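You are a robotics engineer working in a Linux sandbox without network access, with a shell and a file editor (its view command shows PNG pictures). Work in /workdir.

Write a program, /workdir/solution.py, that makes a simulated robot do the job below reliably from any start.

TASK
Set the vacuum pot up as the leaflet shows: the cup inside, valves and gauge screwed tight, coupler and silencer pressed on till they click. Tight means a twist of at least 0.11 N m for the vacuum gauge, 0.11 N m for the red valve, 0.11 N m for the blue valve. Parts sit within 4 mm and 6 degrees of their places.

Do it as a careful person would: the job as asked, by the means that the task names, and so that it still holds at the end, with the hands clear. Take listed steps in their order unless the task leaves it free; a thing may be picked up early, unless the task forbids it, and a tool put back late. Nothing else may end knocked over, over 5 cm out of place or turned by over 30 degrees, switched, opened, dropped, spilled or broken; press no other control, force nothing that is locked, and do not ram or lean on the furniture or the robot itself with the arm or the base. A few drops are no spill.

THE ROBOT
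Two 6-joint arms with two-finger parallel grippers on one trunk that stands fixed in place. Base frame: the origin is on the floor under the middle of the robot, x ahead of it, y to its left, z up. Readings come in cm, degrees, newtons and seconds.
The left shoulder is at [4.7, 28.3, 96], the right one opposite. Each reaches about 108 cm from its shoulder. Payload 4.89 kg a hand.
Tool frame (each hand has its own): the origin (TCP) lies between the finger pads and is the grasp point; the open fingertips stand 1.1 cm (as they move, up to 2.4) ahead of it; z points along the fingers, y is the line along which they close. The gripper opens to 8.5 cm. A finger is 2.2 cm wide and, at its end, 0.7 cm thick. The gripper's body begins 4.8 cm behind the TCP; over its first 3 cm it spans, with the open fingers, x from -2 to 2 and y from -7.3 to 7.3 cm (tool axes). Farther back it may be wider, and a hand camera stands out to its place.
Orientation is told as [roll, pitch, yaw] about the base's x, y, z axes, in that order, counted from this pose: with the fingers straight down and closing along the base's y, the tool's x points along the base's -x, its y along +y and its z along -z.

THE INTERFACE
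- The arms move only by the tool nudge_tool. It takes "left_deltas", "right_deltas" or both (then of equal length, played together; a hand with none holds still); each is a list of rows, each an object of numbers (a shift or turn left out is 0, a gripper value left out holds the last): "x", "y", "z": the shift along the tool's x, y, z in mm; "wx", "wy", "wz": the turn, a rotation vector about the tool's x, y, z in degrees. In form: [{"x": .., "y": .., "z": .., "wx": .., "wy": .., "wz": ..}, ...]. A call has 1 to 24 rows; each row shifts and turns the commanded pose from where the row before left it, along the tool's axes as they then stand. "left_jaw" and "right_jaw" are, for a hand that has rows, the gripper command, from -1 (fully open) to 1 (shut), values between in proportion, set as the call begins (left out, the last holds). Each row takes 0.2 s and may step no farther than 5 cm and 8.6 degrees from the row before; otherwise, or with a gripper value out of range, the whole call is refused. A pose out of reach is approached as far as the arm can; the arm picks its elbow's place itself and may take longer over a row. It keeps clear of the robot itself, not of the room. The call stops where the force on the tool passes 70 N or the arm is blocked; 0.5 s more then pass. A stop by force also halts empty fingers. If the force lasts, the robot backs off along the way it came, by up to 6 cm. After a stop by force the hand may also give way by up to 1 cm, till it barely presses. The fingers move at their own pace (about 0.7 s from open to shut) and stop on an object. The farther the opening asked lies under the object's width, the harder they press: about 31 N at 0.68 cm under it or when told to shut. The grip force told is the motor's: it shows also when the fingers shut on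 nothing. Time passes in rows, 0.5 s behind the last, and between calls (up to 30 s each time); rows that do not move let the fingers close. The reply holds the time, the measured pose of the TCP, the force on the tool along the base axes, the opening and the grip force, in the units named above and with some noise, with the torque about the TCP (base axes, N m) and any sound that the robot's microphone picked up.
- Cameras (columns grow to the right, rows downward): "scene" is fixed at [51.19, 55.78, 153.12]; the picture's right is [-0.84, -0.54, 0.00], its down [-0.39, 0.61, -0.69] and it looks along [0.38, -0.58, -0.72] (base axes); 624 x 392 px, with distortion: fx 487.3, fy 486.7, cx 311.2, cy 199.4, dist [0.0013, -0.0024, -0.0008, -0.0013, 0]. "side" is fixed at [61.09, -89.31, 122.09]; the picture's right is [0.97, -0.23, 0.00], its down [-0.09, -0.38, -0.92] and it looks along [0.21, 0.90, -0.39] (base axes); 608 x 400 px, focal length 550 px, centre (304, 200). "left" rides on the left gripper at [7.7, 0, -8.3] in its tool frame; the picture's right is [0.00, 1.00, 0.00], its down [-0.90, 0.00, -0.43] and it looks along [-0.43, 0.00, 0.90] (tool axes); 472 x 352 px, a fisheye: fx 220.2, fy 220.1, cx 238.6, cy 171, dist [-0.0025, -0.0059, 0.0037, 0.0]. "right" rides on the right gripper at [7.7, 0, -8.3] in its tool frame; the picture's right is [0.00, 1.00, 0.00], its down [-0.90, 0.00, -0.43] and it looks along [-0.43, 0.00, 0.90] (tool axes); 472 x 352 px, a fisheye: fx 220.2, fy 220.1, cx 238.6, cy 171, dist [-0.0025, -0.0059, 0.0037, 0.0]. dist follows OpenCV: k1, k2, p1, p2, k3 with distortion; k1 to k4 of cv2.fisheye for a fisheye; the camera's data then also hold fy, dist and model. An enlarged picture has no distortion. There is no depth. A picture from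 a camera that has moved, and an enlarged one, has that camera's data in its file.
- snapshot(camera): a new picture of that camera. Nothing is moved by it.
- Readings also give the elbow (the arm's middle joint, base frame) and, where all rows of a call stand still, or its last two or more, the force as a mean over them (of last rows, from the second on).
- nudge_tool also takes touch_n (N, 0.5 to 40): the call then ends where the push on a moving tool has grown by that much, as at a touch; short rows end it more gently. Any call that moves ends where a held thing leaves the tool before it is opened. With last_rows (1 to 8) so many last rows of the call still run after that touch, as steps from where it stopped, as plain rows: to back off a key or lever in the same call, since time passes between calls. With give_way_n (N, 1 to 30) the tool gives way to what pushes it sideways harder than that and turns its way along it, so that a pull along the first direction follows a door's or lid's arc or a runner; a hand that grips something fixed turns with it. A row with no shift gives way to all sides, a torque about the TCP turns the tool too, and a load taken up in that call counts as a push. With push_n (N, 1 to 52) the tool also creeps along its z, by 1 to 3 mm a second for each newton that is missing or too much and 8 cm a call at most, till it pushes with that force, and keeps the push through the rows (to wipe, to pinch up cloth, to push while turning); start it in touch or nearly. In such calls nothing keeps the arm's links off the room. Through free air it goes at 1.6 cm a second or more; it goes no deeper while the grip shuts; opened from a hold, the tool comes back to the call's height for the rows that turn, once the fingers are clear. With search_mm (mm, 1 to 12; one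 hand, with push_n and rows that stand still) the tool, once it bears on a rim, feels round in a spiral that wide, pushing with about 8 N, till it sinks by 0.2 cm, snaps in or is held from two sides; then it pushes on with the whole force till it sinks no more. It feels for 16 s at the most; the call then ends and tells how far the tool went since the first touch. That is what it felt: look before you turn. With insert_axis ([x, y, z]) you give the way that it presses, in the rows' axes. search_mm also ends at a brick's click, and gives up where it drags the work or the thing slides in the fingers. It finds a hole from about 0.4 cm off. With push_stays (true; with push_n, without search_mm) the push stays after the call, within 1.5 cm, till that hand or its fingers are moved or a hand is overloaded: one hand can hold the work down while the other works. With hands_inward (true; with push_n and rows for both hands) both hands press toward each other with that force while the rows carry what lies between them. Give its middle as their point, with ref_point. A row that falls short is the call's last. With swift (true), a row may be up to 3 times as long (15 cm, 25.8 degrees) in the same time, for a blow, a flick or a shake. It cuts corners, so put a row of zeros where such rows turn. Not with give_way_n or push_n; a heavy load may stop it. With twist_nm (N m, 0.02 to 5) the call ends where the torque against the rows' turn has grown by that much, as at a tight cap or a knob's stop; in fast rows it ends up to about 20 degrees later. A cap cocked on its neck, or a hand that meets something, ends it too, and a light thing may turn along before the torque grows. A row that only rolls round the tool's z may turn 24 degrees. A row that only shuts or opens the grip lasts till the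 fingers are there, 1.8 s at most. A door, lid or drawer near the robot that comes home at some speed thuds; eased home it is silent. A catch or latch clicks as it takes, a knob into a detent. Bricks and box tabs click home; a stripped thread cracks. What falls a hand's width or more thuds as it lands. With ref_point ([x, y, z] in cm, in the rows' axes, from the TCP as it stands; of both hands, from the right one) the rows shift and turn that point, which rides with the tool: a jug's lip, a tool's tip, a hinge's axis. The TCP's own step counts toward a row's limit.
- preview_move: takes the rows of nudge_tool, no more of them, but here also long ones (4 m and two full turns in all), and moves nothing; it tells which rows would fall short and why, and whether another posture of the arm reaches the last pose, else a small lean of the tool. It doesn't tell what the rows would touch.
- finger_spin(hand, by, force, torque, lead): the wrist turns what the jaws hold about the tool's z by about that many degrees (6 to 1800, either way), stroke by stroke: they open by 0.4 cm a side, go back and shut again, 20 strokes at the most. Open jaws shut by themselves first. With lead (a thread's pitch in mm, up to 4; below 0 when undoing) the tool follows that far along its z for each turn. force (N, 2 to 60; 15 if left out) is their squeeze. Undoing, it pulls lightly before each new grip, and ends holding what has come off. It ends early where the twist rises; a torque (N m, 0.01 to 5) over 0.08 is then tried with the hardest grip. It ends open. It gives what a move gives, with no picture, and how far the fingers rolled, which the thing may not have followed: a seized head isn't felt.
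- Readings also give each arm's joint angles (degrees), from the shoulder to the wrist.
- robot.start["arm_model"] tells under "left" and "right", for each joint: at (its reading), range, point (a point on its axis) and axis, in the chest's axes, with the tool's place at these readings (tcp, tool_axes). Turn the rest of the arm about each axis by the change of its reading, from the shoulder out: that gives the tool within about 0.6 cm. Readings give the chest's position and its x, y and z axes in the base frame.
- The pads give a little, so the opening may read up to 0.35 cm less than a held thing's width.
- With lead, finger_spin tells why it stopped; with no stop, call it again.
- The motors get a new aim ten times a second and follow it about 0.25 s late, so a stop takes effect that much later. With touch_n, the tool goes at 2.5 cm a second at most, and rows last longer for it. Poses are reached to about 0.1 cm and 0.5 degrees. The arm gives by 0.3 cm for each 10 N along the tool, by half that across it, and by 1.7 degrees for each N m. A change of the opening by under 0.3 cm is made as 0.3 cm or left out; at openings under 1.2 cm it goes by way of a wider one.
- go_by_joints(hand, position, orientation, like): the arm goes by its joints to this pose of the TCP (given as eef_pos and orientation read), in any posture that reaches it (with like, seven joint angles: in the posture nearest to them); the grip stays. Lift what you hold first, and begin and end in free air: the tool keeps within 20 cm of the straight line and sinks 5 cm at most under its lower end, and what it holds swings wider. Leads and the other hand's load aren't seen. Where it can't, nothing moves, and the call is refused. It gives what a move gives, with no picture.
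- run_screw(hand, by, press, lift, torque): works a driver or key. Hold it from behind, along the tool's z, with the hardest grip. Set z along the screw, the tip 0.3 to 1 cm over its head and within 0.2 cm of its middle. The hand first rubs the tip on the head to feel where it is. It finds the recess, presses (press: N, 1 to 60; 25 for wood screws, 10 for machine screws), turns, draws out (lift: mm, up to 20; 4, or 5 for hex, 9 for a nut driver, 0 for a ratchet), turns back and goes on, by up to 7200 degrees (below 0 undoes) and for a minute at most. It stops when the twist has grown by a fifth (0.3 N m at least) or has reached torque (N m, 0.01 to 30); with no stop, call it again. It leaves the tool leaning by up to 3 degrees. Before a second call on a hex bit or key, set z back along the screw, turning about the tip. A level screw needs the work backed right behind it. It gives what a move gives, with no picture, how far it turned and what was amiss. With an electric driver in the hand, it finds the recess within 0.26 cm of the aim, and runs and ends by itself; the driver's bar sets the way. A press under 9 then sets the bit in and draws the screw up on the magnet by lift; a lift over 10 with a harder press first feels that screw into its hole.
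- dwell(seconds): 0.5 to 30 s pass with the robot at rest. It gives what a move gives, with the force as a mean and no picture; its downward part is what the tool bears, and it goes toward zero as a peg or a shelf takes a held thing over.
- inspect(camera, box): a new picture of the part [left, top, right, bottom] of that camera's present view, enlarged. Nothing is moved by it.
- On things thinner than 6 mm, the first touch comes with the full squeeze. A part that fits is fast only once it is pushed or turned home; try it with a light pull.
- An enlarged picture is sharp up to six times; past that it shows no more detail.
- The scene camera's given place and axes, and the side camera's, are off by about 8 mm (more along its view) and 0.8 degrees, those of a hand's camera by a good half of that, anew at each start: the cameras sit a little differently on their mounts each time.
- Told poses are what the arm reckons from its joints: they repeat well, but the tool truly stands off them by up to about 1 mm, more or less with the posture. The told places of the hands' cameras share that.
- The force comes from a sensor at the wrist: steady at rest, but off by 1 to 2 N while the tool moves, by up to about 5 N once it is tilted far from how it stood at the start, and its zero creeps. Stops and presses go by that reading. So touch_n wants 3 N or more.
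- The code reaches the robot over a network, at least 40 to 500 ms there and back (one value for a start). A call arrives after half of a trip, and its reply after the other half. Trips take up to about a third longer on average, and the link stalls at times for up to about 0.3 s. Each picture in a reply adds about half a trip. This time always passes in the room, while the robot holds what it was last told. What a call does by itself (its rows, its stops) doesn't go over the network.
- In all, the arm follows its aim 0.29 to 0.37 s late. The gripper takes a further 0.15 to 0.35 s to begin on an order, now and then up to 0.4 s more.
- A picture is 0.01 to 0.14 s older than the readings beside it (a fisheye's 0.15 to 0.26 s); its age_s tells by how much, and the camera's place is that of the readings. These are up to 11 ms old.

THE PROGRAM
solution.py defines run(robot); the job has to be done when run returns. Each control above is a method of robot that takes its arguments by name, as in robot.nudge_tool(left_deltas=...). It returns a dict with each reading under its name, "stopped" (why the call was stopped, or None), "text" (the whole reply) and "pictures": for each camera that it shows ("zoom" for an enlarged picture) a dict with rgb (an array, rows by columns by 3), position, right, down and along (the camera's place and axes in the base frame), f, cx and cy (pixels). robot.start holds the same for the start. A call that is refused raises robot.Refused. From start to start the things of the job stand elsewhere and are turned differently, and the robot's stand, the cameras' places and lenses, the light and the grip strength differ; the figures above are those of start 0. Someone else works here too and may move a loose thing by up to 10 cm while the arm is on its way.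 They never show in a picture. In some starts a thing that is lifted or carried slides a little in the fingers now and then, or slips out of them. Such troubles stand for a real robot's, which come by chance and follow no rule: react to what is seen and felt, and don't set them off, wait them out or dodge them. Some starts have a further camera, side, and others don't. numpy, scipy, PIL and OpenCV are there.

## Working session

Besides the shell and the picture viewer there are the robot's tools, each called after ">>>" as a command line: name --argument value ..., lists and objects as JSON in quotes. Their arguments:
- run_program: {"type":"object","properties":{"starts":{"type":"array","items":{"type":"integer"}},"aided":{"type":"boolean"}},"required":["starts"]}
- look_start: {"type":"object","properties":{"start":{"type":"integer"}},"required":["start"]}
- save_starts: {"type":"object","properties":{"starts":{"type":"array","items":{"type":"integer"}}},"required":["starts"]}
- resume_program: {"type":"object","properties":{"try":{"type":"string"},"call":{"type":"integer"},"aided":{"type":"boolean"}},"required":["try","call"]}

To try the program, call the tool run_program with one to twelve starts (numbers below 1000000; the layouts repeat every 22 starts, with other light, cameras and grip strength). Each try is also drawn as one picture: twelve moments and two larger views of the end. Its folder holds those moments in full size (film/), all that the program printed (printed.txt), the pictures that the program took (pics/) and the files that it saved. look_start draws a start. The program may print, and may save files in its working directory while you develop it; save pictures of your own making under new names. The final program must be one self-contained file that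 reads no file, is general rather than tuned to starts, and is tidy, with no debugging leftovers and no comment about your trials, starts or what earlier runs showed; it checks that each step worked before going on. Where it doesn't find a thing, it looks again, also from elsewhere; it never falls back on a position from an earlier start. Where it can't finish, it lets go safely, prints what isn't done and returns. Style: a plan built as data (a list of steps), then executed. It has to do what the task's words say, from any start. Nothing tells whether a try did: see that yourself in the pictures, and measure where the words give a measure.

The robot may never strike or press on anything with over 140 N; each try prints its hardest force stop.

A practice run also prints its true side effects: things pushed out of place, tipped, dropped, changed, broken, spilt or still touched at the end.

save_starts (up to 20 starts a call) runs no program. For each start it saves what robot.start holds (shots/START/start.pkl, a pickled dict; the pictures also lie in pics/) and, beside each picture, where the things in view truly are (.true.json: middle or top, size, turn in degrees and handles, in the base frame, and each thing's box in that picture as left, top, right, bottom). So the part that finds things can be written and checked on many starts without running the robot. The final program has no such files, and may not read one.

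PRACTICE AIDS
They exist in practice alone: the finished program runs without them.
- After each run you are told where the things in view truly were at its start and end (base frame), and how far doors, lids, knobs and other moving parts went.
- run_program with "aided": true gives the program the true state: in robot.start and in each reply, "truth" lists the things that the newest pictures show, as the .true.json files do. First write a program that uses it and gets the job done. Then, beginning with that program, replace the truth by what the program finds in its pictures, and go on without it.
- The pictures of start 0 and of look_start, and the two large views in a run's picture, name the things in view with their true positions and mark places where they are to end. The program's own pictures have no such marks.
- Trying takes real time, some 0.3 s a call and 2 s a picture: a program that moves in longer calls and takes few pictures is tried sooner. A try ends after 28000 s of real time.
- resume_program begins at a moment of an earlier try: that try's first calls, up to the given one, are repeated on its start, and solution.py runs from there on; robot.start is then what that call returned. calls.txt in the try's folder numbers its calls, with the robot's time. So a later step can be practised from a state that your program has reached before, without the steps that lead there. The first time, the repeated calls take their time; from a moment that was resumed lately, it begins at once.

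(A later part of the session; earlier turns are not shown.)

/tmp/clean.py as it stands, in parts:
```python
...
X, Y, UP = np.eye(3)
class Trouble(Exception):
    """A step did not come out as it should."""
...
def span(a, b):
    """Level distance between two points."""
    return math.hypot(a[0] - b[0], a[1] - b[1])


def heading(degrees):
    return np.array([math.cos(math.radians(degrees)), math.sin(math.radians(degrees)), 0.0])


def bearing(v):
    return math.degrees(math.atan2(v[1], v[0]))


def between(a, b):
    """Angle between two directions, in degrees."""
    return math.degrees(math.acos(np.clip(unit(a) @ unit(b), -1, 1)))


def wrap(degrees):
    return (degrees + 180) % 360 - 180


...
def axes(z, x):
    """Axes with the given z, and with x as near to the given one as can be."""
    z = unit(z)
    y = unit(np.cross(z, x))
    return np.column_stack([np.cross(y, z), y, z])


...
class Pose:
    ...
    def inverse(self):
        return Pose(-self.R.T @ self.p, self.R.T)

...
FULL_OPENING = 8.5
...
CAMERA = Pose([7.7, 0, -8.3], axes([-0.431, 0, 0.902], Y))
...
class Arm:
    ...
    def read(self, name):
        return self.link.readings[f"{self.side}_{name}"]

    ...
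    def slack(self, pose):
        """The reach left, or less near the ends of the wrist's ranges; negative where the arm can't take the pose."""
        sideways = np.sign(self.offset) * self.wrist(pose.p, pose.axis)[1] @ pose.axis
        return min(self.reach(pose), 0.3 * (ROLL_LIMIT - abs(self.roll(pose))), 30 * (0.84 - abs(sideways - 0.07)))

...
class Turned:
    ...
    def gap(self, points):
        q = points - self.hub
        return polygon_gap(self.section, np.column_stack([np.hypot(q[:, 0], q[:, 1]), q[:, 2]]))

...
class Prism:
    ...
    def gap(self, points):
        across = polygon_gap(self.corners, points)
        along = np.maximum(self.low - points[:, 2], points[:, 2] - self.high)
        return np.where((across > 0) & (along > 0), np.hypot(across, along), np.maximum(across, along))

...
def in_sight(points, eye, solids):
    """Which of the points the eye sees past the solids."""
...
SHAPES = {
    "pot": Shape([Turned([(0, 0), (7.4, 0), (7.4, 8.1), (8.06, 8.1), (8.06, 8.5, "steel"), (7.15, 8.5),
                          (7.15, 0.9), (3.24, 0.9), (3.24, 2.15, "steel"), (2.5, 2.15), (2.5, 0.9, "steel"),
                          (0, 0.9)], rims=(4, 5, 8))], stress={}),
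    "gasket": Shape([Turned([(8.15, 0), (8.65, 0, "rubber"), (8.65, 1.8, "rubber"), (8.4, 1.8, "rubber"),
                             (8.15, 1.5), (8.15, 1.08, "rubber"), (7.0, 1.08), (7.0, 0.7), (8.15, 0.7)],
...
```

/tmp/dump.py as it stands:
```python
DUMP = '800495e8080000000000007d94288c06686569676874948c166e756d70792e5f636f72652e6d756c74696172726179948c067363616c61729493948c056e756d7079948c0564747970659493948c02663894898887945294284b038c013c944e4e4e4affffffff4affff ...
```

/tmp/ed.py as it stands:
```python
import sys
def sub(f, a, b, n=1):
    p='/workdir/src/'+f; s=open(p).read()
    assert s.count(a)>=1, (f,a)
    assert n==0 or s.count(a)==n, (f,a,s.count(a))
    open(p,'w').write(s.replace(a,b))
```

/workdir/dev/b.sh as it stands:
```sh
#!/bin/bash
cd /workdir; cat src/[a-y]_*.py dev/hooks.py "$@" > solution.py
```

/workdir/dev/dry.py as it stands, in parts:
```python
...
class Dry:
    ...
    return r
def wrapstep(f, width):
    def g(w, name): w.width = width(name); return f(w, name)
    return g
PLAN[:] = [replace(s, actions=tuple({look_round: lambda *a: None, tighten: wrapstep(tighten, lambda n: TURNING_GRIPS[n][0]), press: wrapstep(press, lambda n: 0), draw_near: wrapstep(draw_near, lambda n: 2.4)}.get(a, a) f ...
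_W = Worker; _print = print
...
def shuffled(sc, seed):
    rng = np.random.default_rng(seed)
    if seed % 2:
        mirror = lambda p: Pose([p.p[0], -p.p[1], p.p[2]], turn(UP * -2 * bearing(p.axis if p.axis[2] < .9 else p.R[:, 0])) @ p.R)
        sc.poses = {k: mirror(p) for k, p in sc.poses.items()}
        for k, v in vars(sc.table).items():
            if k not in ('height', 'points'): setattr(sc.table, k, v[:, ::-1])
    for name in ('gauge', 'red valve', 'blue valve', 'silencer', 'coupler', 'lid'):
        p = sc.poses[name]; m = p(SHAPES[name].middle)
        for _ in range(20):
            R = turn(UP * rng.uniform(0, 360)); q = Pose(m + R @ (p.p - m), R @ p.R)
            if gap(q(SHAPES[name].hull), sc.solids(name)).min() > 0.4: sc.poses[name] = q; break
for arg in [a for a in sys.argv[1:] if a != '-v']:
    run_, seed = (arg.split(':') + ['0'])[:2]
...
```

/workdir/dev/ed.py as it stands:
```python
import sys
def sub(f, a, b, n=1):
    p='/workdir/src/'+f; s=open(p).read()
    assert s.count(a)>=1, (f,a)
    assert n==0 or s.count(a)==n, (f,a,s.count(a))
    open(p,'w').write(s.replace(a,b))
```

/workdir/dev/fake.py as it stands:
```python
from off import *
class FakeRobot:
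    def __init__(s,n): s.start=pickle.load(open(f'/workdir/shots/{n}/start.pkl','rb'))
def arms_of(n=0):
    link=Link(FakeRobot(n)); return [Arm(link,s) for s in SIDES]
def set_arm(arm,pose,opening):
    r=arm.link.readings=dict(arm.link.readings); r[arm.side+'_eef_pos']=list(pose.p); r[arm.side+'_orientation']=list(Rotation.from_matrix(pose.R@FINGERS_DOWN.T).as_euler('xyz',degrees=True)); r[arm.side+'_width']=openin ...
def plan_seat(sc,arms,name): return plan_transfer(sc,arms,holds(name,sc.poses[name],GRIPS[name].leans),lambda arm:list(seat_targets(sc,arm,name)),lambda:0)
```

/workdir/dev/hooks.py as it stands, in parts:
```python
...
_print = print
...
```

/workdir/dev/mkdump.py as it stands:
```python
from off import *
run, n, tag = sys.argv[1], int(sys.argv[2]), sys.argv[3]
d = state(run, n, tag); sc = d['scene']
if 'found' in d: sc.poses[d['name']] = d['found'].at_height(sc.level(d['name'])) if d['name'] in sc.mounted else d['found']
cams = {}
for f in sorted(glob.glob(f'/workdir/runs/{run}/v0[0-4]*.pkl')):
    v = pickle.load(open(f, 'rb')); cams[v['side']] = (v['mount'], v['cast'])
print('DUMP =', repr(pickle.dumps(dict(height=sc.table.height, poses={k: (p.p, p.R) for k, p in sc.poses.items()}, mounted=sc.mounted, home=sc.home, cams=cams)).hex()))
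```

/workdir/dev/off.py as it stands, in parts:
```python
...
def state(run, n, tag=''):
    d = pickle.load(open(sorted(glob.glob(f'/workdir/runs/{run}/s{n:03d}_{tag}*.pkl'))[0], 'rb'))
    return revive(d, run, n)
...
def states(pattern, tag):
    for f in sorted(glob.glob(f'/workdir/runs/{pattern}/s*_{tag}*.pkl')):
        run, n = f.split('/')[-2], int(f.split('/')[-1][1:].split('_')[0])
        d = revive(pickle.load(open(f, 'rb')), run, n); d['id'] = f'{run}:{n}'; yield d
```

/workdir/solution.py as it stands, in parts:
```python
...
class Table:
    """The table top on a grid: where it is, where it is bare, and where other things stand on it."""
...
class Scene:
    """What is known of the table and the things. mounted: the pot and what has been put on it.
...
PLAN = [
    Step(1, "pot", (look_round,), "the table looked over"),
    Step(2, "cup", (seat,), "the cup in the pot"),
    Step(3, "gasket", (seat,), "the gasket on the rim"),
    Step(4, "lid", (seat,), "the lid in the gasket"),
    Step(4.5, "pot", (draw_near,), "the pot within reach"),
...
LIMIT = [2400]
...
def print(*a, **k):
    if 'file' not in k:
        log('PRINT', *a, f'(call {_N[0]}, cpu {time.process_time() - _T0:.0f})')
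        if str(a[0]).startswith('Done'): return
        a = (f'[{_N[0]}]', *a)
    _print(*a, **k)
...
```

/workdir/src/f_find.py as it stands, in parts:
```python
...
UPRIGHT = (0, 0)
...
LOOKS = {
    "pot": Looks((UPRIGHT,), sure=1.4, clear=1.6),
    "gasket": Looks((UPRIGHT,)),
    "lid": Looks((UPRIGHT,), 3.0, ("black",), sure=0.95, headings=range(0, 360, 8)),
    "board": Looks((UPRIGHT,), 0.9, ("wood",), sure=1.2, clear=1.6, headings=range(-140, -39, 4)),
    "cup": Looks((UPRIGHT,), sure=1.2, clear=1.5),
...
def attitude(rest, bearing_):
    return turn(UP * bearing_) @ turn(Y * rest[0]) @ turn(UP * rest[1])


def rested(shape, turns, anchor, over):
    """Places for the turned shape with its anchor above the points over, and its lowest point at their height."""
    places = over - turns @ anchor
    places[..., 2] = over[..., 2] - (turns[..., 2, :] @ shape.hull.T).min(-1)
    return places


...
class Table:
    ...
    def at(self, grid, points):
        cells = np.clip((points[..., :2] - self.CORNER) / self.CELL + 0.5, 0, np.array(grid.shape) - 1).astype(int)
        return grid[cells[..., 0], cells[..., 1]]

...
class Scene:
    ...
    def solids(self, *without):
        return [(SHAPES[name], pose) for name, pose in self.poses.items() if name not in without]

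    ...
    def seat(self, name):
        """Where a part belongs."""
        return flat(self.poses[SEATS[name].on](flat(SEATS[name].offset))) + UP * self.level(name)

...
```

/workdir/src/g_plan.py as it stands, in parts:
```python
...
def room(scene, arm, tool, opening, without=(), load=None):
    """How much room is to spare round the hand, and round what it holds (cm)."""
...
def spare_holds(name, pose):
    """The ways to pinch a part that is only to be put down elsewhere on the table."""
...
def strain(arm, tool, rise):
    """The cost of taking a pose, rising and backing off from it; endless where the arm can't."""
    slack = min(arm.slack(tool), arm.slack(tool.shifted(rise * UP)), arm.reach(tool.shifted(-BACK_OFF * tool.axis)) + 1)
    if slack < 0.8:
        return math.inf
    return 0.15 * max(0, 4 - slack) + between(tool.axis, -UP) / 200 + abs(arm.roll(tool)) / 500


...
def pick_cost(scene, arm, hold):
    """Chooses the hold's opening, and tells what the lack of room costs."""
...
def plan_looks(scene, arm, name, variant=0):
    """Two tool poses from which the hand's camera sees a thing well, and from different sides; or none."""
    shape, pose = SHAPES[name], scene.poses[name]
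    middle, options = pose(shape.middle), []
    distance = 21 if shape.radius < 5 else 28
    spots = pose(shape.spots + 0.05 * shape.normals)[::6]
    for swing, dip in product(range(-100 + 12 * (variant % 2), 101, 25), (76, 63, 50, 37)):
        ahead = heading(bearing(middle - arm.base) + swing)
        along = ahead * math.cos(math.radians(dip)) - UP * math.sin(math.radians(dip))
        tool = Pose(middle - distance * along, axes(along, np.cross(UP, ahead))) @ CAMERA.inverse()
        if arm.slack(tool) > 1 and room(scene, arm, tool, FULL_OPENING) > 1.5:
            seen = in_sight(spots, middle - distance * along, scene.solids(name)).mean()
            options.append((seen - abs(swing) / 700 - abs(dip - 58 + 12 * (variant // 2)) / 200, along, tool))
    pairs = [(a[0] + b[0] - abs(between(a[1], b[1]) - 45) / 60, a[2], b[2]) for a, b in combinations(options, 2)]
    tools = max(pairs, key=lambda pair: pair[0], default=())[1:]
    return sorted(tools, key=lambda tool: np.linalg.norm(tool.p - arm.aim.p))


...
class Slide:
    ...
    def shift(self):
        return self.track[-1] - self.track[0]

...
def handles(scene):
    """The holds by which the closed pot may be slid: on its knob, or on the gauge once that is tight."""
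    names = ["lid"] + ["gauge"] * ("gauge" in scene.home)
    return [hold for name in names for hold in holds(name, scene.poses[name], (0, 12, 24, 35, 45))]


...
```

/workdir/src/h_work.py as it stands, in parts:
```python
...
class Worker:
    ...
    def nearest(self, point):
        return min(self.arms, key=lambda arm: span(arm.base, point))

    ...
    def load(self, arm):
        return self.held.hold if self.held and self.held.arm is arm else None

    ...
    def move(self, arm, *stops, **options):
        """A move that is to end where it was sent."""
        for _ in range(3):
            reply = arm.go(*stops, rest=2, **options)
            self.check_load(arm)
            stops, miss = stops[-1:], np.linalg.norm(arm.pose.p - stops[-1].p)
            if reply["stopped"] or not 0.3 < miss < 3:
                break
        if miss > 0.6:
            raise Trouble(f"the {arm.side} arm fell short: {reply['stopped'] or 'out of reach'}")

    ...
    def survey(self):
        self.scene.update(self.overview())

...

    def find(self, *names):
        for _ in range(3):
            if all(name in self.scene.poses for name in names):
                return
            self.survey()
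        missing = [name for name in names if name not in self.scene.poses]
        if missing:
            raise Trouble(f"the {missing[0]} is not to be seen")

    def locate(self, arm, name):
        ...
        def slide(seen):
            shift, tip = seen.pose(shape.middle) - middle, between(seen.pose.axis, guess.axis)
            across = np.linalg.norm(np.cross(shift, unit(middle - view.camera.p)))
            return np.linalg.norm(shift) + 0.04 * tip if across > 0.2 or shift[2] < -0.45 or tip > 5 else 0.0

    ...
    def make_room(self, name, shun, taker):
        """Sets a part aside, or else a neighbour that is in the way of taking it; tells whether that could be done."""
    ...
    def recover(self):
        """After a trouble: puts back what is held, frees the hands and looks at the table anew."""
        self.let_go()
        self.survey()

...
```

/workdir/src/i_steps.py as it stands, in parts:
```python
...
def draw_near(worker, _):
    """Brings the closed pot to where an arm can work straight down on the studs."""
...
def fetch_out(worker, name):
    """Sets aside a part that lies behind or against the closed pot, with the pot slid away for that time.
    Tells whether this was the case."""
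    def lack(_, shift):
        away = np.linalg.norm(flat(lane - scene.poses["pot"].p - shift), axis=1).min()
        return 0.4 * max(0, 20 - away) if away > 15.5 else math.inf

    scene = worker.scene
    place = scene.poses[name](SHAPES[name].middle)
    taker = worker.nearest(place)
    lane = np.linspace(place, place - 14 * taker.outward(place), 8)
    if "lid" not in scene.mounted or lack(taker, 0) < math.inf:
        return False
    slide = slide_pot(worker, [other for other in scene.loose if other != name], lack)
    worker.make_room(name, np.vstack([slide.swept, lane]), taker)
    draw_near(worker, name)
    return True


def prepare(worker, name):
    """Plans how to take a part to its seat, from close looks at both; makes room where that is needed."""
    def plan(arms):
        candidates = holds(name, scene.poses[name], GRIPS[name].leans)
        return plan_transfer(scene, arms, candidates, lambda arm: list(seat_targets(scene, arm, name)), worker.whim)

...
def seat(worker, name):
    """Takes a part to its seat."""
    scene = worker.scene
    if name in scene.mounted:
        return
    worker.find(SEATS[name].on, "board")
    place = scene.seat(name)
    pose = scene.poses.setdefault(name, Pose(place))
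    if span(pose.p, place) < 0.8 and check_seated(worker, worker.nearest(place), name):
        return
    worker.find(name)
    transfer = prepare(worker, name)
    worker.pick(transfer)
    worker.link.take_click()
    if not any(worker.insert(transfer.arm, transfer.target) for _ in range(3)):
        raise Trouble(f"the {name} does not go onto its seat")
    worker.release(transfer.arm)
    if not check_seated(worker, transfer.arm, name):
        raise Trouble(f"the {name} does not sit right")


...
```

```bash
cd /workdir/dev; export OMP_NUM_THREADS=1; python - <<'E'
s=open('dry.py').read()
s=s.replace(", draw_near: wrapstep(draw_near, lambda n: 2.4)","")
s=s.replace("def wrapstep(f, width):","""_ps = plan_slide
def plan_slide(*a):
    t = time.time(); r = _ps(*a); W.width = r.hold.width; W.notes.append(f'[{r.hold.name} {r.shift[:2].round()} {r.blocked or ""} {time.time() - t:.0f}s]'); return r
def wrapstep(f, width):""")
a,b=s.split("for arg in [a for a in sys.argv")
open('drylib.py','w').write(a); open('dry.py','w').write("exec(open('drylib.py').read())\nfor arg in [a for a in sys.argv"+b)
E
cat > mc.py <<'E'
"""Monte Carlo: a small part dropped round the slid pot; then the rest of the plan, dry."""
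exec(open('drylib.py').read())
import copy
rng=np.random.default_rng(int(sys.argv[1])); N=int(sys.argv[2])
pool=[d for d in states('026_start[456]*','plan') if d['name'] in ('gauge','red valve','blue valve','silencer','coupler') and 'lid' in d['mounted'] and d['name'] not in d['mounted']]
byid={d['id']:d for d in pool}
def cases():
    if N==0:
        for f in sorted(glob.glob('/tmp/dead_*.pkl'))[int(sys.argv[1])::2]:
            i,name,p,R=pickle.load(open(f,'rb')); yield byid[i],name,Pose(p,R)
    for it in range(N):
        d=pool[rng.integers(len(pool))]; sc=d['scene']; name=d['name']; sh=SHAPES[name]
        while True:
            r=rng.uniform(8,22); a=rng.uniform(0,360); rest=[x for x in LOOKS[name].rests if x!=UPRIGHT]; rest=rest[0] if name=='gauge' else rest[rng.integers(len(rest))]
            R=attitude(rest,rng.uniform(0,360)); p=sc.poses['pot'].p+r*heading(a); pose=Pose(rested(sh,R,sh.middle,p),R)
            if gap(pose(np.vstack([sh.hull,sh.spots])),sc.solids(name)).min()>0 and sc.table.at(sc.table.to_edge,p)>1.5 and sc.table.at(sc.table.to_clutter,p)>1 and p[0]<104: break
        yield d,name,pose
for it,(d,name,pose) in enumerate(cases()):
    sc=copy.deepcopy(d['scene']); sc.poses[name]=pose; t=time.time(); p=pose(SHAPES[name].middle); off=p-sc.poses['pot'].p
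    W=_W(Dry()); W.scene=sc; W.rows=W.high=W.width=W.strokes=W.cpu=0; W.notes=[]; res='ok'
    for a in W.arms: set_arm(a,a.parking,8.5)
    head=f"{d['id']} {name} r {span(p,sc.poses['pot'].p):.0f} a {bearing(off):.0f} {p[:2].round()} m{len(sc.mounted)}"
    for attempt in range(2):
        try: draw_near(W,name); seat(W,name); res+='.'; break
        except Trouble as e: res+=f' FAIL({e})'; W.setbacks=attempt+1; W.recover()
    if res[-1]!='.': pickle.dump((d['id'],name,pose.p,pose.R),open(f'/tmp/dead2_{sys.argv[1]}_{N}_{it}.pkl','wb'))
    _print(head,*W.notes,res,'%.0fs'%(time.time()-t),flush=True)
E
ls /tmp/dead_*.pkl | wc -l; (timeout 560 python mc.py 0 0 > /tmp/m0.txt 2>&1 &) ; timeout 560 python mc.py 1 0 > /tmp/m1.txt 2>&1; sleep 2; cat /tmp/m0.txt /tmp/m1.txt
```

```text
36
026_start45:332 red valve r 11 a 29 [95. 36.] m5 ok FAIL(no look) FAIL(no look) 3s
026_start54:417 red valve r 14 a 2 [100.  30.] m6 ok FAIL(no look) FAIL(no look) 5s
026_start49:401 gauge r 16 a 10 [104.  40.] m6 ok FAIL(no look) FAIL(no look) 3s
026_start53:419 gauge r 12 a -83 [86.  9.] m6 [lid [ 1. 10.]  5s] [lid [ 1. 10.]  5s] gauL0.7(aside) gauL0.5(16) ok. 23s
026_start45:164 red valve r 11 a -34 [95. 25.] m4 ok FAIL(no look) FAIL(no look) 2s
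026_start47:233 red valve r 21 a -17 [98. -8.] m4 [lid [1. 8.]  13s] [lid [1. 8.]  10s] ok FAIL(no hold was found for the red valve) FAIL(no hold was found for the red valve) 36s
026_start53:503 gauge r 19 a -30 [101.  12.] m6 [lid [-2. 14.]  9s] [lid [-2. 14.]  8s] ok FAIL(no hold was found for the gauge) FAIL(no hold was found for the gauge) 27s
026_start50:323 gauge r 14 a -19 [ 96. -17.] m6 ok FAIL(no look) FAIL(no look) 3s
026_start55:553 silencer r 12 a -67 [89.  9.] m8 [gauge [ 3. 12.]  36s] [gauge [ 3. 12.]  24s] silL1.0(aside) silL2.4(18) ok. 98s
026_start45:677 gauge r 16 a 15 [101.  35.] m6 ok FAIL(no look) FAIL(no look) 2s
026_start53:494 gauge r 17 a -35 [98. 11.] m6 [lid [ 1. 14.]  6s] [lid [ 1. 14.]  5s] gauL1.7(aside) gauL0.5(12) ok. 25s
026_start45:677 gauge r 19 a 42 [100.  44.] m6 ok FAIL(no look) FAIL(no look) 2s
026_start49:328 blue valve r 11 a 55 [95. 46.] m5 ok FAIL(no look) FAIL(no look) 3s
026_start45:685 gauge r 11 a 27 [96. 36.] m6 ok FAIL(no look) FAIL(no look) 2s
026_start49:401 gauge r 12 a 20 [100.  41.] m6 ok FAIL(no look) FAIL(no look) 2s
026_start60:464 silencer r 10 a 38 [ 93. -14.] m7 ok FAIL(no look) FAIL(no look) 2s
026_start60:154 red valve r 13 a -40 [ 96. -28.] m4 [lid [ 3. 12.]  6s] [lid [ 3. 12.]  6s] redR1.1(aside) [lid [ -3. -12.]  7s] [lid [ -3. -12.]  8s] redR0.9(15) ok. 55s
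026_start49:209 red valve r 21 a 54 [101.  54.] m4 ok FAIL(no look) FAIL(no look) 2s
026_start47:723 silencer r 9 a -132 [71. -9.] m8 [gauge [ 5. 10.]  24s] [gauge [ 5. 10.]  22s] silR0.7(aside) ok FAIL(there is no free place to slide the pot to) FAIL(there is no free place to slide the pot to) 92s
026_start54:153 red valve r 11 a -1 [98. 29.] m4 ok FAIL(no look) FAIL(no look) 4s
026_start45:164 red valve r 14 a -21 [99. 26.] m4 ok FAIL(no look) FAIL(no look) 2s
026_start45:741 gauge r 12 a 48 [94. 40.] m6 ok FAIL(no look) FAIL(no look) 3s
026_start45:193 blue valve r 13 a 48 [95. 41.] m4 ok FAIL(no look) FAIL(no look) 4s
026_start45:332 red valve r 10 a 100 [84. 41.] m5 ok FAIL(no look) FAIL(no look) 5s
026_start45:704 gauge r 11 a 88 [86. 42.] m6 ok FAIL(no look) FAIL(no look) 4s
026_start53:438 gauge r 15 a -13 [99. 18.] m6 ok FAIL(no look) FAIL(no look) 3s
026_start45:164 red valve r 14 a 109 [82. 45.] m4 [lid [ 2. -6.]  15s] [lid [ 2. -6.]  9s] ok FAIL(no hold was found for the red valve) FAIL(no hold was found for the red valve) 43s
026_start60:464 silencer r 11 a -162 [ 75. -23.] m7 [gauge [ 3. 12.]  24s] [gauge [ 3. 12.]  24s] silR0.7(aside) ok FAIL(there is no free place to slide the pot to) FAIL(there is no free place to slide the pot to) 87s
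026_start45:732 gauge r 11 a -129 [79. 22.] m6 [lid [5. 2.]  3s] [lid [5. 2.]  2s] gauL0.3(aside) [lid [-4. -4.]  6s] [lid [-4. -4.]  5s] gauL0.5(21) ok. 31s
026_start47:723 silencer r 17 a -12 [94. -5.] m8 ok FAIL(no look) FAIL(no look) 3s
026_start49:567 silencer r 10 a 55 [94. 45.] m8 ok FAIL(no look) FAIL(no look) 4s
026_start55:553 silencer r 20 a 18 [103.  26.] m8 ok FAIL(no look) FAIL(no look) 3s
026_start60:396 coupler r 11 a 20 [ 96. -16.] m7 ok FAIL(no look) FAIL(no look) 4s
026_start45:704 gauge r 15 a 112 [81. 45.] m6 ok FAIL(no look) FAIL(no look) 2s
026_start54:161 red valve r 17 a -61 [95. 15.] m4 [lid [3. 8.]  9s] [lid [3. 8.]  6s] redL2.7(aside) redL0.9(21) ok. 25s
```

```bash
cd /workdir/dev; export OMP_NUM_THREADS=1; python - <<'E'
from ed import sub
sub('g_plan.py','''    middle, options = pose(shape.middle), []
    distance = 21 if shape.radius < 5 else 28
    spots = pose(shape.spots + 0.05 * shape.normals)[::6]
    for swing, dip in product(range(-100 + 12 * (variant % 2), 101, 25), (76, 63, 50, 37)):
        ahead = heading(bearing(middle - arm.base) + swing)
        along = ahead * math.cos(math.radians(dip)) - UP * math.sin(math.radians(dip))
        tool = Pose(middle - distance * along, axes(along, np.cross(UP, ahead))) @ CAMERA.inverse()
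        if arm.slack(tool) > 1 and room(scene, arm, tool, FULL_OPENING) > 1.5:
            seen = in_sight(spots, middle - distance * along, scene.solids(name)).mean()
            options.append((seen - abs(swing) / 700 - abs(dip - 58 + 12 * (variant // 2)) / 200, along, tool))
    pairs = [(a[0] + b[0] - abs(between(a[1], b[1]) - 45) / 60, a[2], b[2]) for a, b in combinations(options, 2)]
    tools = max(pairs, key=lambda pair: pair[0], default=())[1:]
    return sorted(tools, key=lambda tool: np.linalg.norm(tool.p - arm.aim.p))
''','''    middle, spots = pose(shape.middle), pose(shape.spots + 0.05 * shape.normals)[::6]
    options = []
    for distance in (21, 28, 35) if shape.radius < 5 else (28, 35):
        for swing, dip in product(range(-100 + 12 * (variant % 2), 101, 25), (76, 63, 50, 37)):
            ahead = heading(bearing(middle - arm.base) + swing)
            along = ahead * math.cos(math.radians(dip)) - UP * math.sin(math.radians(dip))
            tool = Pose(middle - distance * along, axes(along, np.cross(UP, ahead))) @ CAMERA.inverse()
            if arm.slack(tool) > 1 and room(scene, arm, tool, FULL_OPENING) > 1.5:
                seen = in_sight(spots, middle - distance * along, scene.solids(name)).mean()
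                merit = seen - abs(swing) / 700 - abs(dip - 58 + 12 * (variant // 2)) / 200 - distance / 50
                options += [(merit, along, tool)] * (seen > 0.1)
        if len(options) > 3:
            break
    pairs = [(a[0] + b[0] - abs(between(a[1], b[1]) - 45) / 60, a[2], b[2]) for a, b in combinations(options, 2)]
    tools = max(pairs, key=lambda pair: pair[0], default=())[1:]
    return sorted(tools, key=lambda tool: np.linalg.norm(tool.p - arm.aim.p))
''')
sub('g_plan.py','''or on the gauge once that is tight."""
    names = ["lid"] + ["gauge"] * ("gauge" in scene.home)
''','''or on the gauge once that is in."""
    names = [name for name in ("lid", "gauge") if name in scene.mounted]
''')
sub('h_work.py','''    def find(self, *names):
        for _ in range(3):
            if all(name in self.scene.poses for name in names):
                return
            self.survey()
        missing = [name for name in names if name not in self.scene.poses]
        if missing:
            raise Trouble(f"the {missing[0]} is not to be seen")
''','''    def seek(self, name):
        """Looks the table over until a thing is seen, three times at most; tells whether it is."""
        for _ in range(3):
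            if name not in self.scene.poses:
                self.survey()
        return name in self.scene.poses

    def find(self, *names):
        for name in names:
            if not self.seek(name):
                raise Trouble(f"the {name} is not to be seen")

    def can_examine(self, name):
        return any(plan_looks(self.scene, arm, name, self.looks % 4) for arm in self.arms)
''')
sub('i_steps.py','''    """Sets aside a part that lies behind or against the closed pot, with the pot slid away for that time.
    Tells whether this was the case."""''','''    """Sets aside a part that lies against the closed pot or behind it, maybe unseen, with the pot slid away for
    that time. Tells whether this was the case."""''')
sub('i_steps.py','''    place = scene.poses[name](SHAPES[name].middle)
    taker = worker.nearest(place)
''','''    place = scene.poses[name](SHAPES[name].middle) if name in scene.poses else scene.poses["pot"].p + 12 * X
    taker = worker.nearest(place)
''')
sub('i_steps.py','''    worker.make_room(name, np.vstack([slide.swept, lane]), taker)
''','''    worker.find(name)
    worker.make_room(name, np.vstack([slide.swept, lane]), taker)
''')
sub('i_steps.py','''    for _ in range(3):
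        transfer = plan(worker.arms)
''','''    for _ in range(3):
        if not worker.can_examine(name) and fetch_out(worker, name):
            continue
        transfer = plan(worker.arms)
''')
sub('i_steps.py','''    worker.find(name)
    transfer = prepare(worker, name)
''','''    if not worker.seek(name) and not fetch_out(worker, name):
        raise Trouble(f"the {name} is not to be seen")
    transfer = prepare(worker, name)
''')
E
(timeout 570 python mc.py 0 0 > /tmp/m0.txt 2>&1 &) ; timeout 570 python mc.py 1 0 > /tmp/m1.txt 2>&1; sleep 2; cat /tmp/m0.txt /tmp/m1.txt | sed 's/026_start//; s/ was found for the [a-z ]*//g' | cut -c1-200
```

```text
Traceback (most recent call last):
  File "/workdir/dev/mc.py", line 24, in <module>
    try: draw_near(W,name); seat(W,name); res+='.'; break
                            ~~~~^^^^^^^^
  File "<string>", line 2163, in seat
  File "<string>", line 2136, in prepare
  File "<string>", line 1843, in can_examine
  File "<string>", line 1843, in <genexpr>
  File "<string>", line 1575, in plan_looks
TypeError: can't multiply sequence by non-int of type 'numpy.bool'
Traceback (most recent call last):
  File "/workdir/dev/mc.py", line 24, in <module>
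    try: draw_near(W,name); seat(W,name); res+='.'; break
                            ~~~~^^^^^^^^
  File "<string>", line 2163, in seat
  File "<string>", line 2136, in prepare
  File "<string>", line 1843, in can_examine
  File "<string>", line 1843, in <genexpr>
  File "<string>", line 1575, in plan_looks
TypeError: can't multiply sequence by non-int of type 'numpy.bool'
```

```bash
cd /workdir/dev; export OMP_NUM_THREADS=1; python - <<'E'
from ed import sub
sub('g_plan.py','''                options += [(merit, along, tool)] * (seen > 0.1)
''','''                if seen > 0.1:
                    options.append((merit, along, tool))
''')
E
(timeout 570 python mc.py 0 0 > /tmp/m0.txt 2>&1 &) ; timeout 570 python mc.py 1 0 > /tmp/m1.txt 2>&1; sleep 2; cat /tmp/m0.txt /tmp/m1.txt | sed 's/026_start//; s/ was found for the [a-z ]*//g' | cut -c1-200
```

```text
45:332 red valve r 11 a 29 [95. 36.] m5 [lid [  0. -16.]  7s] [lid [  0. -16.]  6s] redL1.4(aside) [lid [0. 8.]  7s] [lid [0. 8.]  7s] redL0.8(13) ok. 49s
54:417 red valve r 14 a 2 [100.  30.] m6 [gauge [ -4. -18.]  28s] [gauge [ -4. -18.]  21s] ok FAIL(no hold) FAIL(no hold) 61s
49:401 gauge r 16 a 10 [104.  40.] m6 [lid [ -1. -18.]  6s] [lid [ -1. -18.]  5s] gauL2.1(aside) [lid [ 0. 10.]  7s] [lid [ 0. 10.]  5s] gauL0.5(15) ok. 34s
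53:419 gauge r 12 a -83 [86.  9.] m6 [lid [ 1. 10.]  7s] [lid [ 1. 10.]  4s] gauL0.7(aside) gauL0.5(16) ok. 24s
45:164 red valve r 11 a -34 [95. 25.] m4 ok FAIL(there is no free place to slide the pot to) FAIL(there is no free place to slide the pot to) 7s
47:233 red valve r 21 a -17 [98. -8.] m4 [lid [1. 8.]  6s] [lid [1. 8.]  5s] ok FAIL(no hold) FAIL(no hold) 19s
53:503 gauge r 19 a -30 [101.  12.] m6 [lid [-2. 14.]  6s] [lid [-2. 14.]  5s] ok FAIL(no hold) FAIL(no hold) 17s
50:323 gauge r 14 a -19 [ 96. -17.] m6 [lid [ 0. 14.]  5s] [lid [ 0. 14.]  4s] gauR0.7(aside) [lid [-4. -6.]  6s] [lid [-4. -6.]  6s] gauR0.5(21) ok. 32s
55:553 silencer r 12 a -67 [89.  9.] m8 [gauge [ 3. 12.]  23s] [gauge [ 3. 12.]  16s] silL1.0(aside) silL2.4(18) ok. 73s
45:677 gauge r 16 a 15 [101.  35.] m6 [lid [ -1. -16.]  7s] [lid [ -1. -16.]  9s] gauL2.1(aside) gauR0.5(20) ok. 36s
53:494 gauge r 17 a -35 [98. 11.] m6 [lid [ 1. 14.]  10s] [lid [ 1. 14.]  9s] gauL1.7(aside) gauL0.5(12) ok. 36s
45:677 gauge r 19 a 42 [100.  44.] m6 [lid [ 0. -8.]  8s] [lid [ 0. -8.]  5s] ok FAIL(no hold) FAIL(no hold) 21s
49:328 blue valve r 11 a 55 [95. 46.] m5 [lid [ -1. -12.]  5s] [lid [ -1. -12.]  4s] bluL1.8(aside) bluL0.8(14) ok. 21s
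45:685 gauge r 11 a 27 [96. 36.] m6 [lid [  0. -14.]  7s] [lid [  0. -14.]  7s] gauL1.7(aside) gauL0.5(20) ok. 25s
49:401 gauge r 12 a 20 [100.  41.] m6 [lid [ -1. -16.]  5s] [lid [ -1. -16.]  5s] gauL1.6(aside) gauL0.5(21) ok. 20s
60:464 silencer r 10 a 38 [ 93. -14.] m7 [gauge [  3. -12.]  12s] [gauge [  3. -12.]  5s] silR1.8(aside) silL2.8(9) ok. 46s
49:209 red valve r 21 a 54 [101.  54.] m4 ok FAIL(no hold) FAIL(no hold) 7s
47:723 silencer r 9 a -132 [71. -9.] m8 [gauge [ 5. 10.]  15s] [gauge [ 5. 10.]  15s] silR0.7(aside) [gauge [0. 6.]  15s] [gauge [0. 6.]  14s] silL2.8(21) ok. 93s
54:153 red valve r 11 a -1 [98. 29.] m4 [lid [  0. -20.]  13s] [lid [  0. -20.]  7s] [lid [-2. 12.]  7s] [lid [-2. 12.]  6s] [lid [  2. -12.]  6s] [lid [  2. -12.]  5s] [lid [-2. 12.]  8s] [lid [-2. 1
45:164 red valve r 14 a -21 [99. 26.] m4 [lid [  3. -24.]  10s] [lid [  3. -24.]  6s] redL1.8(aside) [lid [-3. 16.]  7s] [lid [-3. 16.]  9s] redL1.0(12) ok. 51s
45:741 gauge r 12 a 48 [94. 40.] m6 [lid [  0. -12.]  6s] [lid [  0. -12.]  5s] gauL4.1(aside) gauL0.5(14) ok. 22s
45:193 blue valve r 13 a 48 [95. 41.] m4 [lid [  4. -12.]  11s] [lid [  4. -12.]  5s] bluL2.0(aside) [lid [-3.  8.]  6s] [lid [-3.  8.]  5s] bluL0.7(4) ok. 40s
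45:332 red valve r 10 a 100 [84. 41.] m5 [lid [  0. -10.]  7s] [lid [  0. -10.]  5s] ok FAIL(no hold) FAIL(no hold) 25s
45:704 gauge r 11 a 88 [86. 42.] m6 [lid [  0. -10.]  10s] [lid [  0. -10.]  6s] ok FAIL(no hold) FAIL(no hold) 26s
53:438 gauge r 15 a -13 [99. 18.] m6 [lid [ -2. -20.]  6s] [lid [ -2. -20.]  5s] gauL2.1(aside) [lid [ 0. 12.]  6s] [lid [ 0. 12.]  6s] gauL0.5(19) ok. 33s
45:164 red valve r 14 a 109 [82. 45.] m4 [lid [ 2. -6.]  8s] [lid [ 2. -6.]  6s] ok FAIL(no hold) FAIL(no hold) 27s
```

```bash
cd /workdir/dev; export OMP_NUM_THREADS=1; grep "54:153" /tmp/m1.txt /tmp/m0.txt | cut -c1-700; cat > y.py <<'E'
exec(open('drylib.py').read())
import copy
for f in sorted(glob.glob('/tmp/dead2_*.pkl')):
    i,name,p,R=pickle.load(open(f,'rb')); run_,n=i.split(':'); sc=state(run_,int(n),'plan')['scene']; pose=sc.poses[name]=Pose(p,R); m=pose(SHAPES[name].middle)
    if m[0]<90 or f.split('_')[-2]!='0': continue
    W=_W(Dry()); W.scene=sc; sc.poses={name:pose}; T=sc.table
    H=spare_holds(name,pose); c=Counter()
    for h in H:
        for arm in W.arms:
            if strain(arm,pose@h.tool,2.5)<math.inf:
                c['reach']+=1
                if c['ok']<3 and pick_cost(sc,arm,h)<math.inf: c['ok']+=1
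    keep=T.to_clutter; T.to_clutter=keep+50
    for h in H:
        for arm in W.arms:
            if c['free']<3 and strain(arm,pose@h.tool,2.5)<math.inf and pick_cost(sc,arm,h)<math.inf: c['free']+=1
    _print(i,name,m.round(),'axis %.0f'%wrap(bearing(pose.axis)-bearing(m-W.nearest(m).base)),'clutter %.1f'%T.at(keep,m),len(H),dict(c),flush=True)
E
timeout 550 python y.py
```

```text
/tmp/m1.txt:026_start54:153 red valve r 11 a -1 [98. 29.] m4 [lid [  0. -20.]  13s] [lid [  0. -20.]  7s] [lid [-2. 12.]  7s] [lid [-2. 12.]  6s] [lid [  2. -12.]  6s] [lid [  2. -12.]  5s] [lid [-2. 12.]  8s] [lid [-2. 12.]  6s] [lid [  2. -12.]  5s] [lid [  2. -12.]  6s] [lid [-2. 12.]  6s] [lid [-2. 12.]  6s] [lid [  2. -12.]  8s] [lid [  2. -12.]  9s] [lid [-2. 12.]  11s] [lid [-2. 12.]  11s] [lid [  2. -12.]  7s] [lid [  2. -12.]  6s] [lid [-2. 12.]  9s] [lid [-2. 12.]  7s] [lid [  2. -12.]  8s] [lid [  2. -12.]  6s] [lid [-2. 12.]  8s] [lid [-2. 12.]  7s] ok FAIL(no hold was found for the red valve) FAIL(no hold was found for the red valve) 214s
026_start45:332 red valve [95. 36. 75.] axis -46 clutter 8.3 894 {'reach': 552, 'ok': 3, 'free': 3}
026_start54:417 red valve [100.  30.  75.] axis 159 clutter 2.5 894 {'reach': 310, 'free': 3}
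026_start45:677 gauge [100.  44.  76.] axis -13 clutter 6.0 612 {'reach': 305, 'free': 3}
026_start49:328 blue valve [95. 46. 75.] axis 138 clutter 3.8 894 {'reach': 444, 'ok': 3, 'free': 3}
026_start45:685 gauge [96. 36. 76.] axis -88 clutter 8.6 612 {'reach': 346, 'ok': 3, 'free': 3}
026_start49:401 gauge [100.  41.  76.] axis -87 clutter 9.9 612 {'reach': 176, 'ok': 3, 'free': 3}
026_start60:464 silencer [ 93. -14.  75.] axis 55 clutter 5.8 1410 {'reach': 757, 'ok': 3, 'free': 3}
026_start49:401 gauge [104.  40.  76.] axis -87 clutter 6.5 612 {'reach': 72, 'ok': 3, 'free': 3}
026_start45:164 red valve [95. 25. 75.] axis 17 clutter 11.5 894 {'reach': 303, 'ok': 3, 'free': 3}
026_start47:233 red valve [98. -8. 75.] axis -139 clutter 2.1 894 {'reach': 240, 'free': 3}
026_start53:503 gauge [101.  12.  76.] axis -101 clutter 3.5 612 {}
026_start50:323 gauge [ 96. -17.  76.] axis -142 clutter 1.5 612 {'reach': 222, 'ok': 3, 'free': 3}
026_start45:677 gauge [101.  35.  76.] axis 111 clutter 8.0 612 {'reach': 140, 'ok': 3, 'free': 3}
026_start49:209 red valve [101.  54.  75.] axis -45 clutter 6.0 894 {'reach': 414, 'free': 3}
026_start47:723 silencer [94. -5. 75.] axis -137 clutter 6.3 1410 {'reach': 472, 'ok': 3, 'free': 3}
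026_start49:567 silencer [94. 45. 75.] axis 154 clutter 4.6 1410 {'reach': 678, 'ok': 3, 'free': 3}
026_start55:553 silencer [103.  26.  75.] axis -163 clutter 7.5 1410 {'reach': 212, 'free': 3}
026_start60:396 coupler [ 96. -16.  75.] axis 154 clutter 2.5 1290 {'reach': 458, 'ok': 3, 'free': 3}
026_start54:153 red valve [98. 29. 75.] axis 100 clutter 1.6 894 {'reach': 354, 'free': 3}
026_start45:164 red valve [99. 26. 75.] axis 5 clutter 8.0 894 {'reach': 207, 'ok': 3, 'free': 3}
026_start45:741 gauge [94. 40. 76.] axis 18 clutter 4.7 612 {'reach': 221, 'ok': 2, 'free': 3}
026_start45:193 blue valve [95. 41. 75.] axis 140 clutter 4.3 894 {'reach': 444, 'ok': 3, 'free': 3}
026_start53:438 gauge [99. 18. 76.] axis 96 clutter 5.0 612 {'reach': 118, 'ok': 3, 'free': 3}
```

```bash
cd /workdir/dev; export OMP_NUM_THREADS=1; python - <<'E'
from ed import sub
sub('i_steps.py','''    worker.find(name)
    worker.make_room(name, np.vstack([slide.swept, lane]), taker)
    draw_near(worker, name)
    return True
''','''    worker.survey()
    fetched = name in scene.poses and worker.make_room(name, np.vstack([slide.swept, lane]), taker)
    draw_near(worker, name)
    return fetched
''')
sub('i_steps.py','Tells whether this was the case.','Tells whether that was done.')
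E
grep -n "PRINT\|TROUBLE" ../runs/026_start45/log.txt | cut -c1-170 | head -24; grep -n "PRINT\|TROUBLE" ../runs/026_start53/log.txt | cut -c1-170 | head -16; sed -n 310,314p ../runs/026_start45/calls.txt | cut -c1-150;  ./lg.sh 026_start45 290 313 170; ./lg.sh 026_start53 352 362 170
```

```text
37:PRINT Done: the table looked over. (call 42, cpu 29)
67:PRINT Done: the cup in the pot. (call 73, cpu 45)
97:PRINT Done: the gasket on the rim. (call 103, cpu 60)
127:PRINT Done: the lid in the gasket. (call 134, cpu 74)
150:PRINT Done: the pot within reach. (call 156, cpu 97)
167:TROUBLE the red valve slipped out of the fingers @ check_load<move<pick<seat<run<run
168:PRINT Trouble with the red valve tight on the red stud: the red valve slipped out of the fingers. (call 172, cpu 110)
262:PRINT Done: the blue valve tight on the blue stud. (call 275, cpu 142)
296:TROUBLE the gauge does not sit right @ seat<run<run<<module><_run_code<_run_module_as_main
297:PRINT Trouble with the gauge tight on the black stud: the gauge does not sit right. (call 312, cpu 167)
329:TROUBLE the red valve slipped out of the fingers @ check_load<move<pick<seat<run<run
330:PRINT Trouble with the red valve tight on the red stud: the red valve slipped out of the fingers. (call 349, cpu 213)
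394:TROUBLE the gauge is not to be seen @ find<seat<run<run<<module><_run_code
395:PRINT Trouble with the gauge tight on the black stud: the gauge is not to be seen. (call 440, cpu 319)
485:PRINT Done: the red valve tight on the red stud. (call 539, cpu 367)
530:TROUBLE the gauge is not to be seen @ find<seat<run<run<<module><_run_code
531:PRINT Trouble with the gauge tight on the black stud: the gauge is not to be seen. (call 608, cpu 459)
586:TROUBLE no hold was found for the gauge @ prepare<seat<run<run<<module><_run_code
587:PRINT Trouble with the gauge tight on the black stud: no hold was found for the gauge. (call 685, cpu 536)
611:TROUBLE no hold was found for the gauge @ prepare<seat<run<run<<module><_run_code
612:PRINT Trouble with the gauge tight on the black stud: no hold was found for the gauge. (call 713, cpu 559)
636:TROUBLE no hold was found for the gauge @ prepare<seat<run<run<<module><_run_code
637:PRINT Trouble with the gauge tight on the black stud: no hold was found for the gauge. (call 741, cpu 583)
640:PRINT NOT DONE: the gauge tight on the black stud. (call 743, cpu 583)
37:PRINT Done: the table looked over. (call 42, cpu 31)
66:PRINT Done: the cup in the pot. (call 71, cpu 43)
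94:PRINT Done: the gasket on the rim. (call 99, cpu 58)
125:PRINT Done: the lid in the gasket. (call 131, cpu 70)
146:PRINT Done: the pot within reach. (call 151, cpu 93)
228:PRINT Done: the red valve tight on the red stud. (call 237, cpu 117)
332:PRINT Done: the blue valve tight on the blue stud. (call 345, cpu 144)
349:TROUBLE the gauge slipped out of the fingers @ check_load<move<pick<seat<run<run
350:PRINT Trouble with the gauge tight on the black stud: the gauge slipped out of the fingers. (call 361, cpu 154)
376:TROUBLE no hold was found for the gauge @ prepare<seat<run<run<<module><_run_code
377:PRINT Trouble with the gauge tight on the black stud: no hold was found for the gauge. (call 391, cpu 203)
401:TROUBLE no hold was found for the gauge @ prepare<seat<run<run<<module><_run_code
402:PRINT Trouble with the gauge tight on the black stud: no hold was found for the gauge. (call 419, cpu 228)
426:TROUBLE no hold was found for the gauge @ prepare<seat<run<run<<module><_run_code
427:PRINT Trouble with the gauge tight on the black stud: no hold was found for the gauge. (call 447, cpu 261)
451:TROUBLE no hold was found for the gauge @ prepare<seat<run<run<<module><_run_code
310 726.5 s nudge_tool
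311 726.6 s inspect
312 726.9 s inspect
313 733.5 s nudge_tool
314 733.6 s inspect
  [290] 690.4 L nudge_ left=2 [72.2, 12.28, 77.55] [-16.6, 31.3, 33.1] F [-0.2, 1, 0.6] M [-0.1, -0.06, 0.07] w 4.96 38.5 | 
  [291] 693 L nudge_ left=5 [72.17, 12.25, 80.03] [-16.6, 31.2, 33.1] F [-0.1, 1.1, -1] M [-0.16, -0.04, 0.06] w 4.63 38.1 | 
  [292] 698.8 L nudge_ left=24 [87.23, 35.44, 92.6] [0.3, -34.6, 0.8] F [-0.8, 1.4, -1.4] M [-0.22, -0.17, -0.09] w 4.63 38.1 | 
CONFIRM lid [85.97 31.38 84.72] t0 v293
INHAND True before gauge [87.96 35.46 90.15] t0 | after gauge [88.74 35.51 89.6 ] t2 v294
  [295] 702.5 L nudge_ left=3 [86.24, 35.4, 93.09] [-1.2, -36.9, 1.7] F [-0.7, 1.6, -1.6] M [-0.23, -0.18, -0.11] w 4.63 37.9 | 
  [296] 704.3 L nudge_ left=5 touch_n=6 [86.36, 35.36, 91.84] [-1.2, -36.9, 1.7] F [-1, 1.4, -1.6] M [-0.21, -0.21, -0.09] w 4.63 37.9 | 
  [297] 706.7 L nudge_ left=11 touch_n=4 [86.35, 35.5, 90.77] [-0.6, -37.3, 0.8] F [-0.8, 1.2, 0] M [-0.19, -0.21, -0.08] w 4.63 37.8 | stopped in row 9 (left hand): the 
  [298] 708.1 L nudge_ left=1 jaw=-0.46 [86.35, 35.5, 90.77] [-0.6, -37.3, 0.8] F [-1, 1.6, -0.3] M [-0.24, -0.2, -0.11] w 6.24 0 | heard: thud
  [299] 709.9 L nudge_ left=5 [83.97, 35.5, 93.94] [-0.6, -37.3, 0.8] F [-1, 1.7, -0.6] M [-0.23, -0.22, -0.12] w 6.24 0 | 
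  [300] 712 L nudge_ left=5 [83.97, 35.88, 97.74] [0, -14.1, -4.4] F [-0.6, 1, -0.4] M [-0.18, -0.12, -0.06] w 6.24 0.1 | 
  [301] 713.6 L nudge_ left=1 jaw=-1 [83.97, 35.88, 97.74] [0, -14.1, -4.4] F [-0.4, 0.9, -0.1] M [-0.17, -0.08, -0.05] w 8.52 0.1 | 
  [304] 717.5 L nudge_ left=12 [87.31, 39.38, 97.87] [-0.2, -14.5, -79.4] F [-0.1, 1.1, 0] M [-0.19, -0.05, -0.01] w 8.52 0.1 | 
EXAMINE lid [85.99 31.4  84.72] t0 0.72+0.85 moved 0.02 v302 v305
EXAMINE gauge [88.58 35.56 87.36] t19 0.30+0.27 moved 0.74 v303 v306
  [307] 722.6 L nudge_ left=4 [86.48, 39.24, 97.84] [0.2, -14.6, -67.7] F [0.1, 1.2, -0.1] M [-0.19, -0.02, -0.01] w 8.52 0.1 | 
  [310] 726.5 L nudge_ left=12 [84.12, 34.99, 97.78] [-0.2, -14.6, 7.7] F [-0.4, 1.5, 0.2] M [-0.23, -0.09, -0.04] w 8.52 0.1 | 
EXAMINE lid [85.99 31.39 84.74] t0 0.68+0.87 moved 0.03 v308 v311
EXAMINE gauge [88.12 35.72 87.47] t9 0.27+0.27 moved 0.44 v309 v312
TROUBLE the gauge does not sit right @ seat<run<run<<module><_run_code<_run_module_as_main
PRINT Trouble with the gauge tight on the black stud: the gauge does not sit right. (call 312, cpu 167)
  [313] 733.5 L nudge_ left=11 [68.96, -0.08, 103.91] [0.1, 0.3, -0.1] F [-0.7, 1.2, 0.5] M [-0.19, -0.12, -0.02] w 8.52 0 | 
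  [352] 929.2 L nudge_ left=12 [66.15, 13.09, 87.53] [0, -14.3, 0.8] F [0.2, 0.1, -0.6] M [-0.01, 0.02, -0.02] w 8.53 0 | 
EXAMINE gauge [70.01 13.15 77.71] t0 0.71+0.97 moved 0.15 v351 v353
PLAN gauge left cost 0.03 chord 1.8 w 5 open 6.2 tilt 0/0 roll 1/12 slack 22.2/10.9 room 0.57/1.95 [0.   0.   5.42] to [83.85 25.85 84.86] 1s
  [354] 934.6 L nudge_ left=1 jaw=-0.46 [66.15, 13.09, 87.52] [0, -14.3, 0.7] F [0.2, 0.1, -1] M [-0.02, 0.02, -0.01] w 6.25 0 | 
  [355] 936.6 L nudge_ left=5 [69.97, 13.17, 84.27] [0, 0, -15] F [-0.4, 0.5, 0.3] M [-0.05, -0.07, -0.01] w 6.25 0.1 | 
CONFIRM gauge [70.01 13.17 77.58] t0 v356
  [357] 939.6 L nudge_ left=3 [69.97, 13.15, 82.82] [0, 0, -15] F [0, -0.1, -0.3] M [0.05, -0.01, 0] w 6.25 0 | 
  [358] 942.2 L nudge_ left=8 touch_n=5 [70.01, 13.14, 80.21] [0, 0, -15] F [-0.3, 0.3, 0.3] M [-0.04, -0.07, 0] w 6.25 0 | 
  [359] 944.4 L nudge_ left=1 jaw=1 [70.01, 13.13, 80.24] [0.1, 0, -15] F [-0.2, 0.2, 0.2] M [0, -0.04, 0.01] w 4.95 43.1 | 
  [360] 945.8 L nudge_ left=2 [70.01, 13.14, 80.24] [0.1, 0, -15] F [0.1, 0.3, 0.3] M [-0.02, 0.01, 0] w 4.95 43.8 | 
  [361] 947.6 L nudge_ left=5 [69.98, 13.15, 82.72] [0.1, -0.1, -15] F [-0.3, 0.5, -0.6] M [-0.08, -0.05, -0.01] w 3.25 1.8 | stopped in row 5 (left hand): the held thing
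TROUBLE the gauge slipped out of the fingers @ check_load<move<pick<seat<run<run
PRINT Trouble with the gauge tight on the black stud: the gauge slipped out of the fingers. (call 361, cpu 154)
  [362] 949.7 L nudge_ left=5 [69.93, 13.14, 86.75] [0.1, -0.1, -15] F [0.2, 0.3, -0.4] M [-0.01, 0.02, -0.02] w 0 31.7 | 
```

```bash
cd /workdir/dev; export OMP_NUM_THREADS=1; cat > resume.py <<'E'


def revive(w, _):
    d = pickle.loads(bytes.fromhex(DUMP))
    w.scene = Scene(Table(d['height'], [], [])); w.scene.table.to_clutter = w.scene.table.to_clutter + 50
    w.scene.poses = {k: Pose(*v) for k, v in d['poses'].items()}; w.scene.mounted = d['mounted']; w.scene.home = d['home']
    w.scene.centre = np.array(CENTRE)
    for a in w.arms: a.mount, a.cast = d['cams'][a.side]
    LIMIT[0] = w.link.readings['clock'] + 1700
    w.recover()
PLAN[0] = replace(PLAN[0], actions=(revive,))
E
cat >> mkdump.py <<'E'
print('CENTRE =', list(map(float, next(states(run, 'update'))['scene'].poses['pot'].p - 8 * X)))
print(sc.mounted, sc.home, file=sys.stderr)
E
ls ../runs/026_start53/ | grep "^s3[45]"; ls ../runs/026_start45/ | grep "^s5[34]"; python mkdump.py 026_start53 353 plan > /tmp/dump.py; ./b.sh /tmp/dump.py dev/resume.py; python -c "import ast;ast.parse(open('/workdir/solution.py').read())"
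```

```text
s345_examineblu.pkl
s345_examinelid.pkl
s345_plan.pkl
s349_examinelid.pkl
s353_examinegau.pkl
s353_plan.pkl
s539_examinelid.pkl
s539_examinered.pkl
s545_examinegau.pkl
s545_examinelid.pkl
['pot', 'cup', 'gasket', 'lid', 'red valve', 'blue valve'] {'red valve', 'blue valve'}
```

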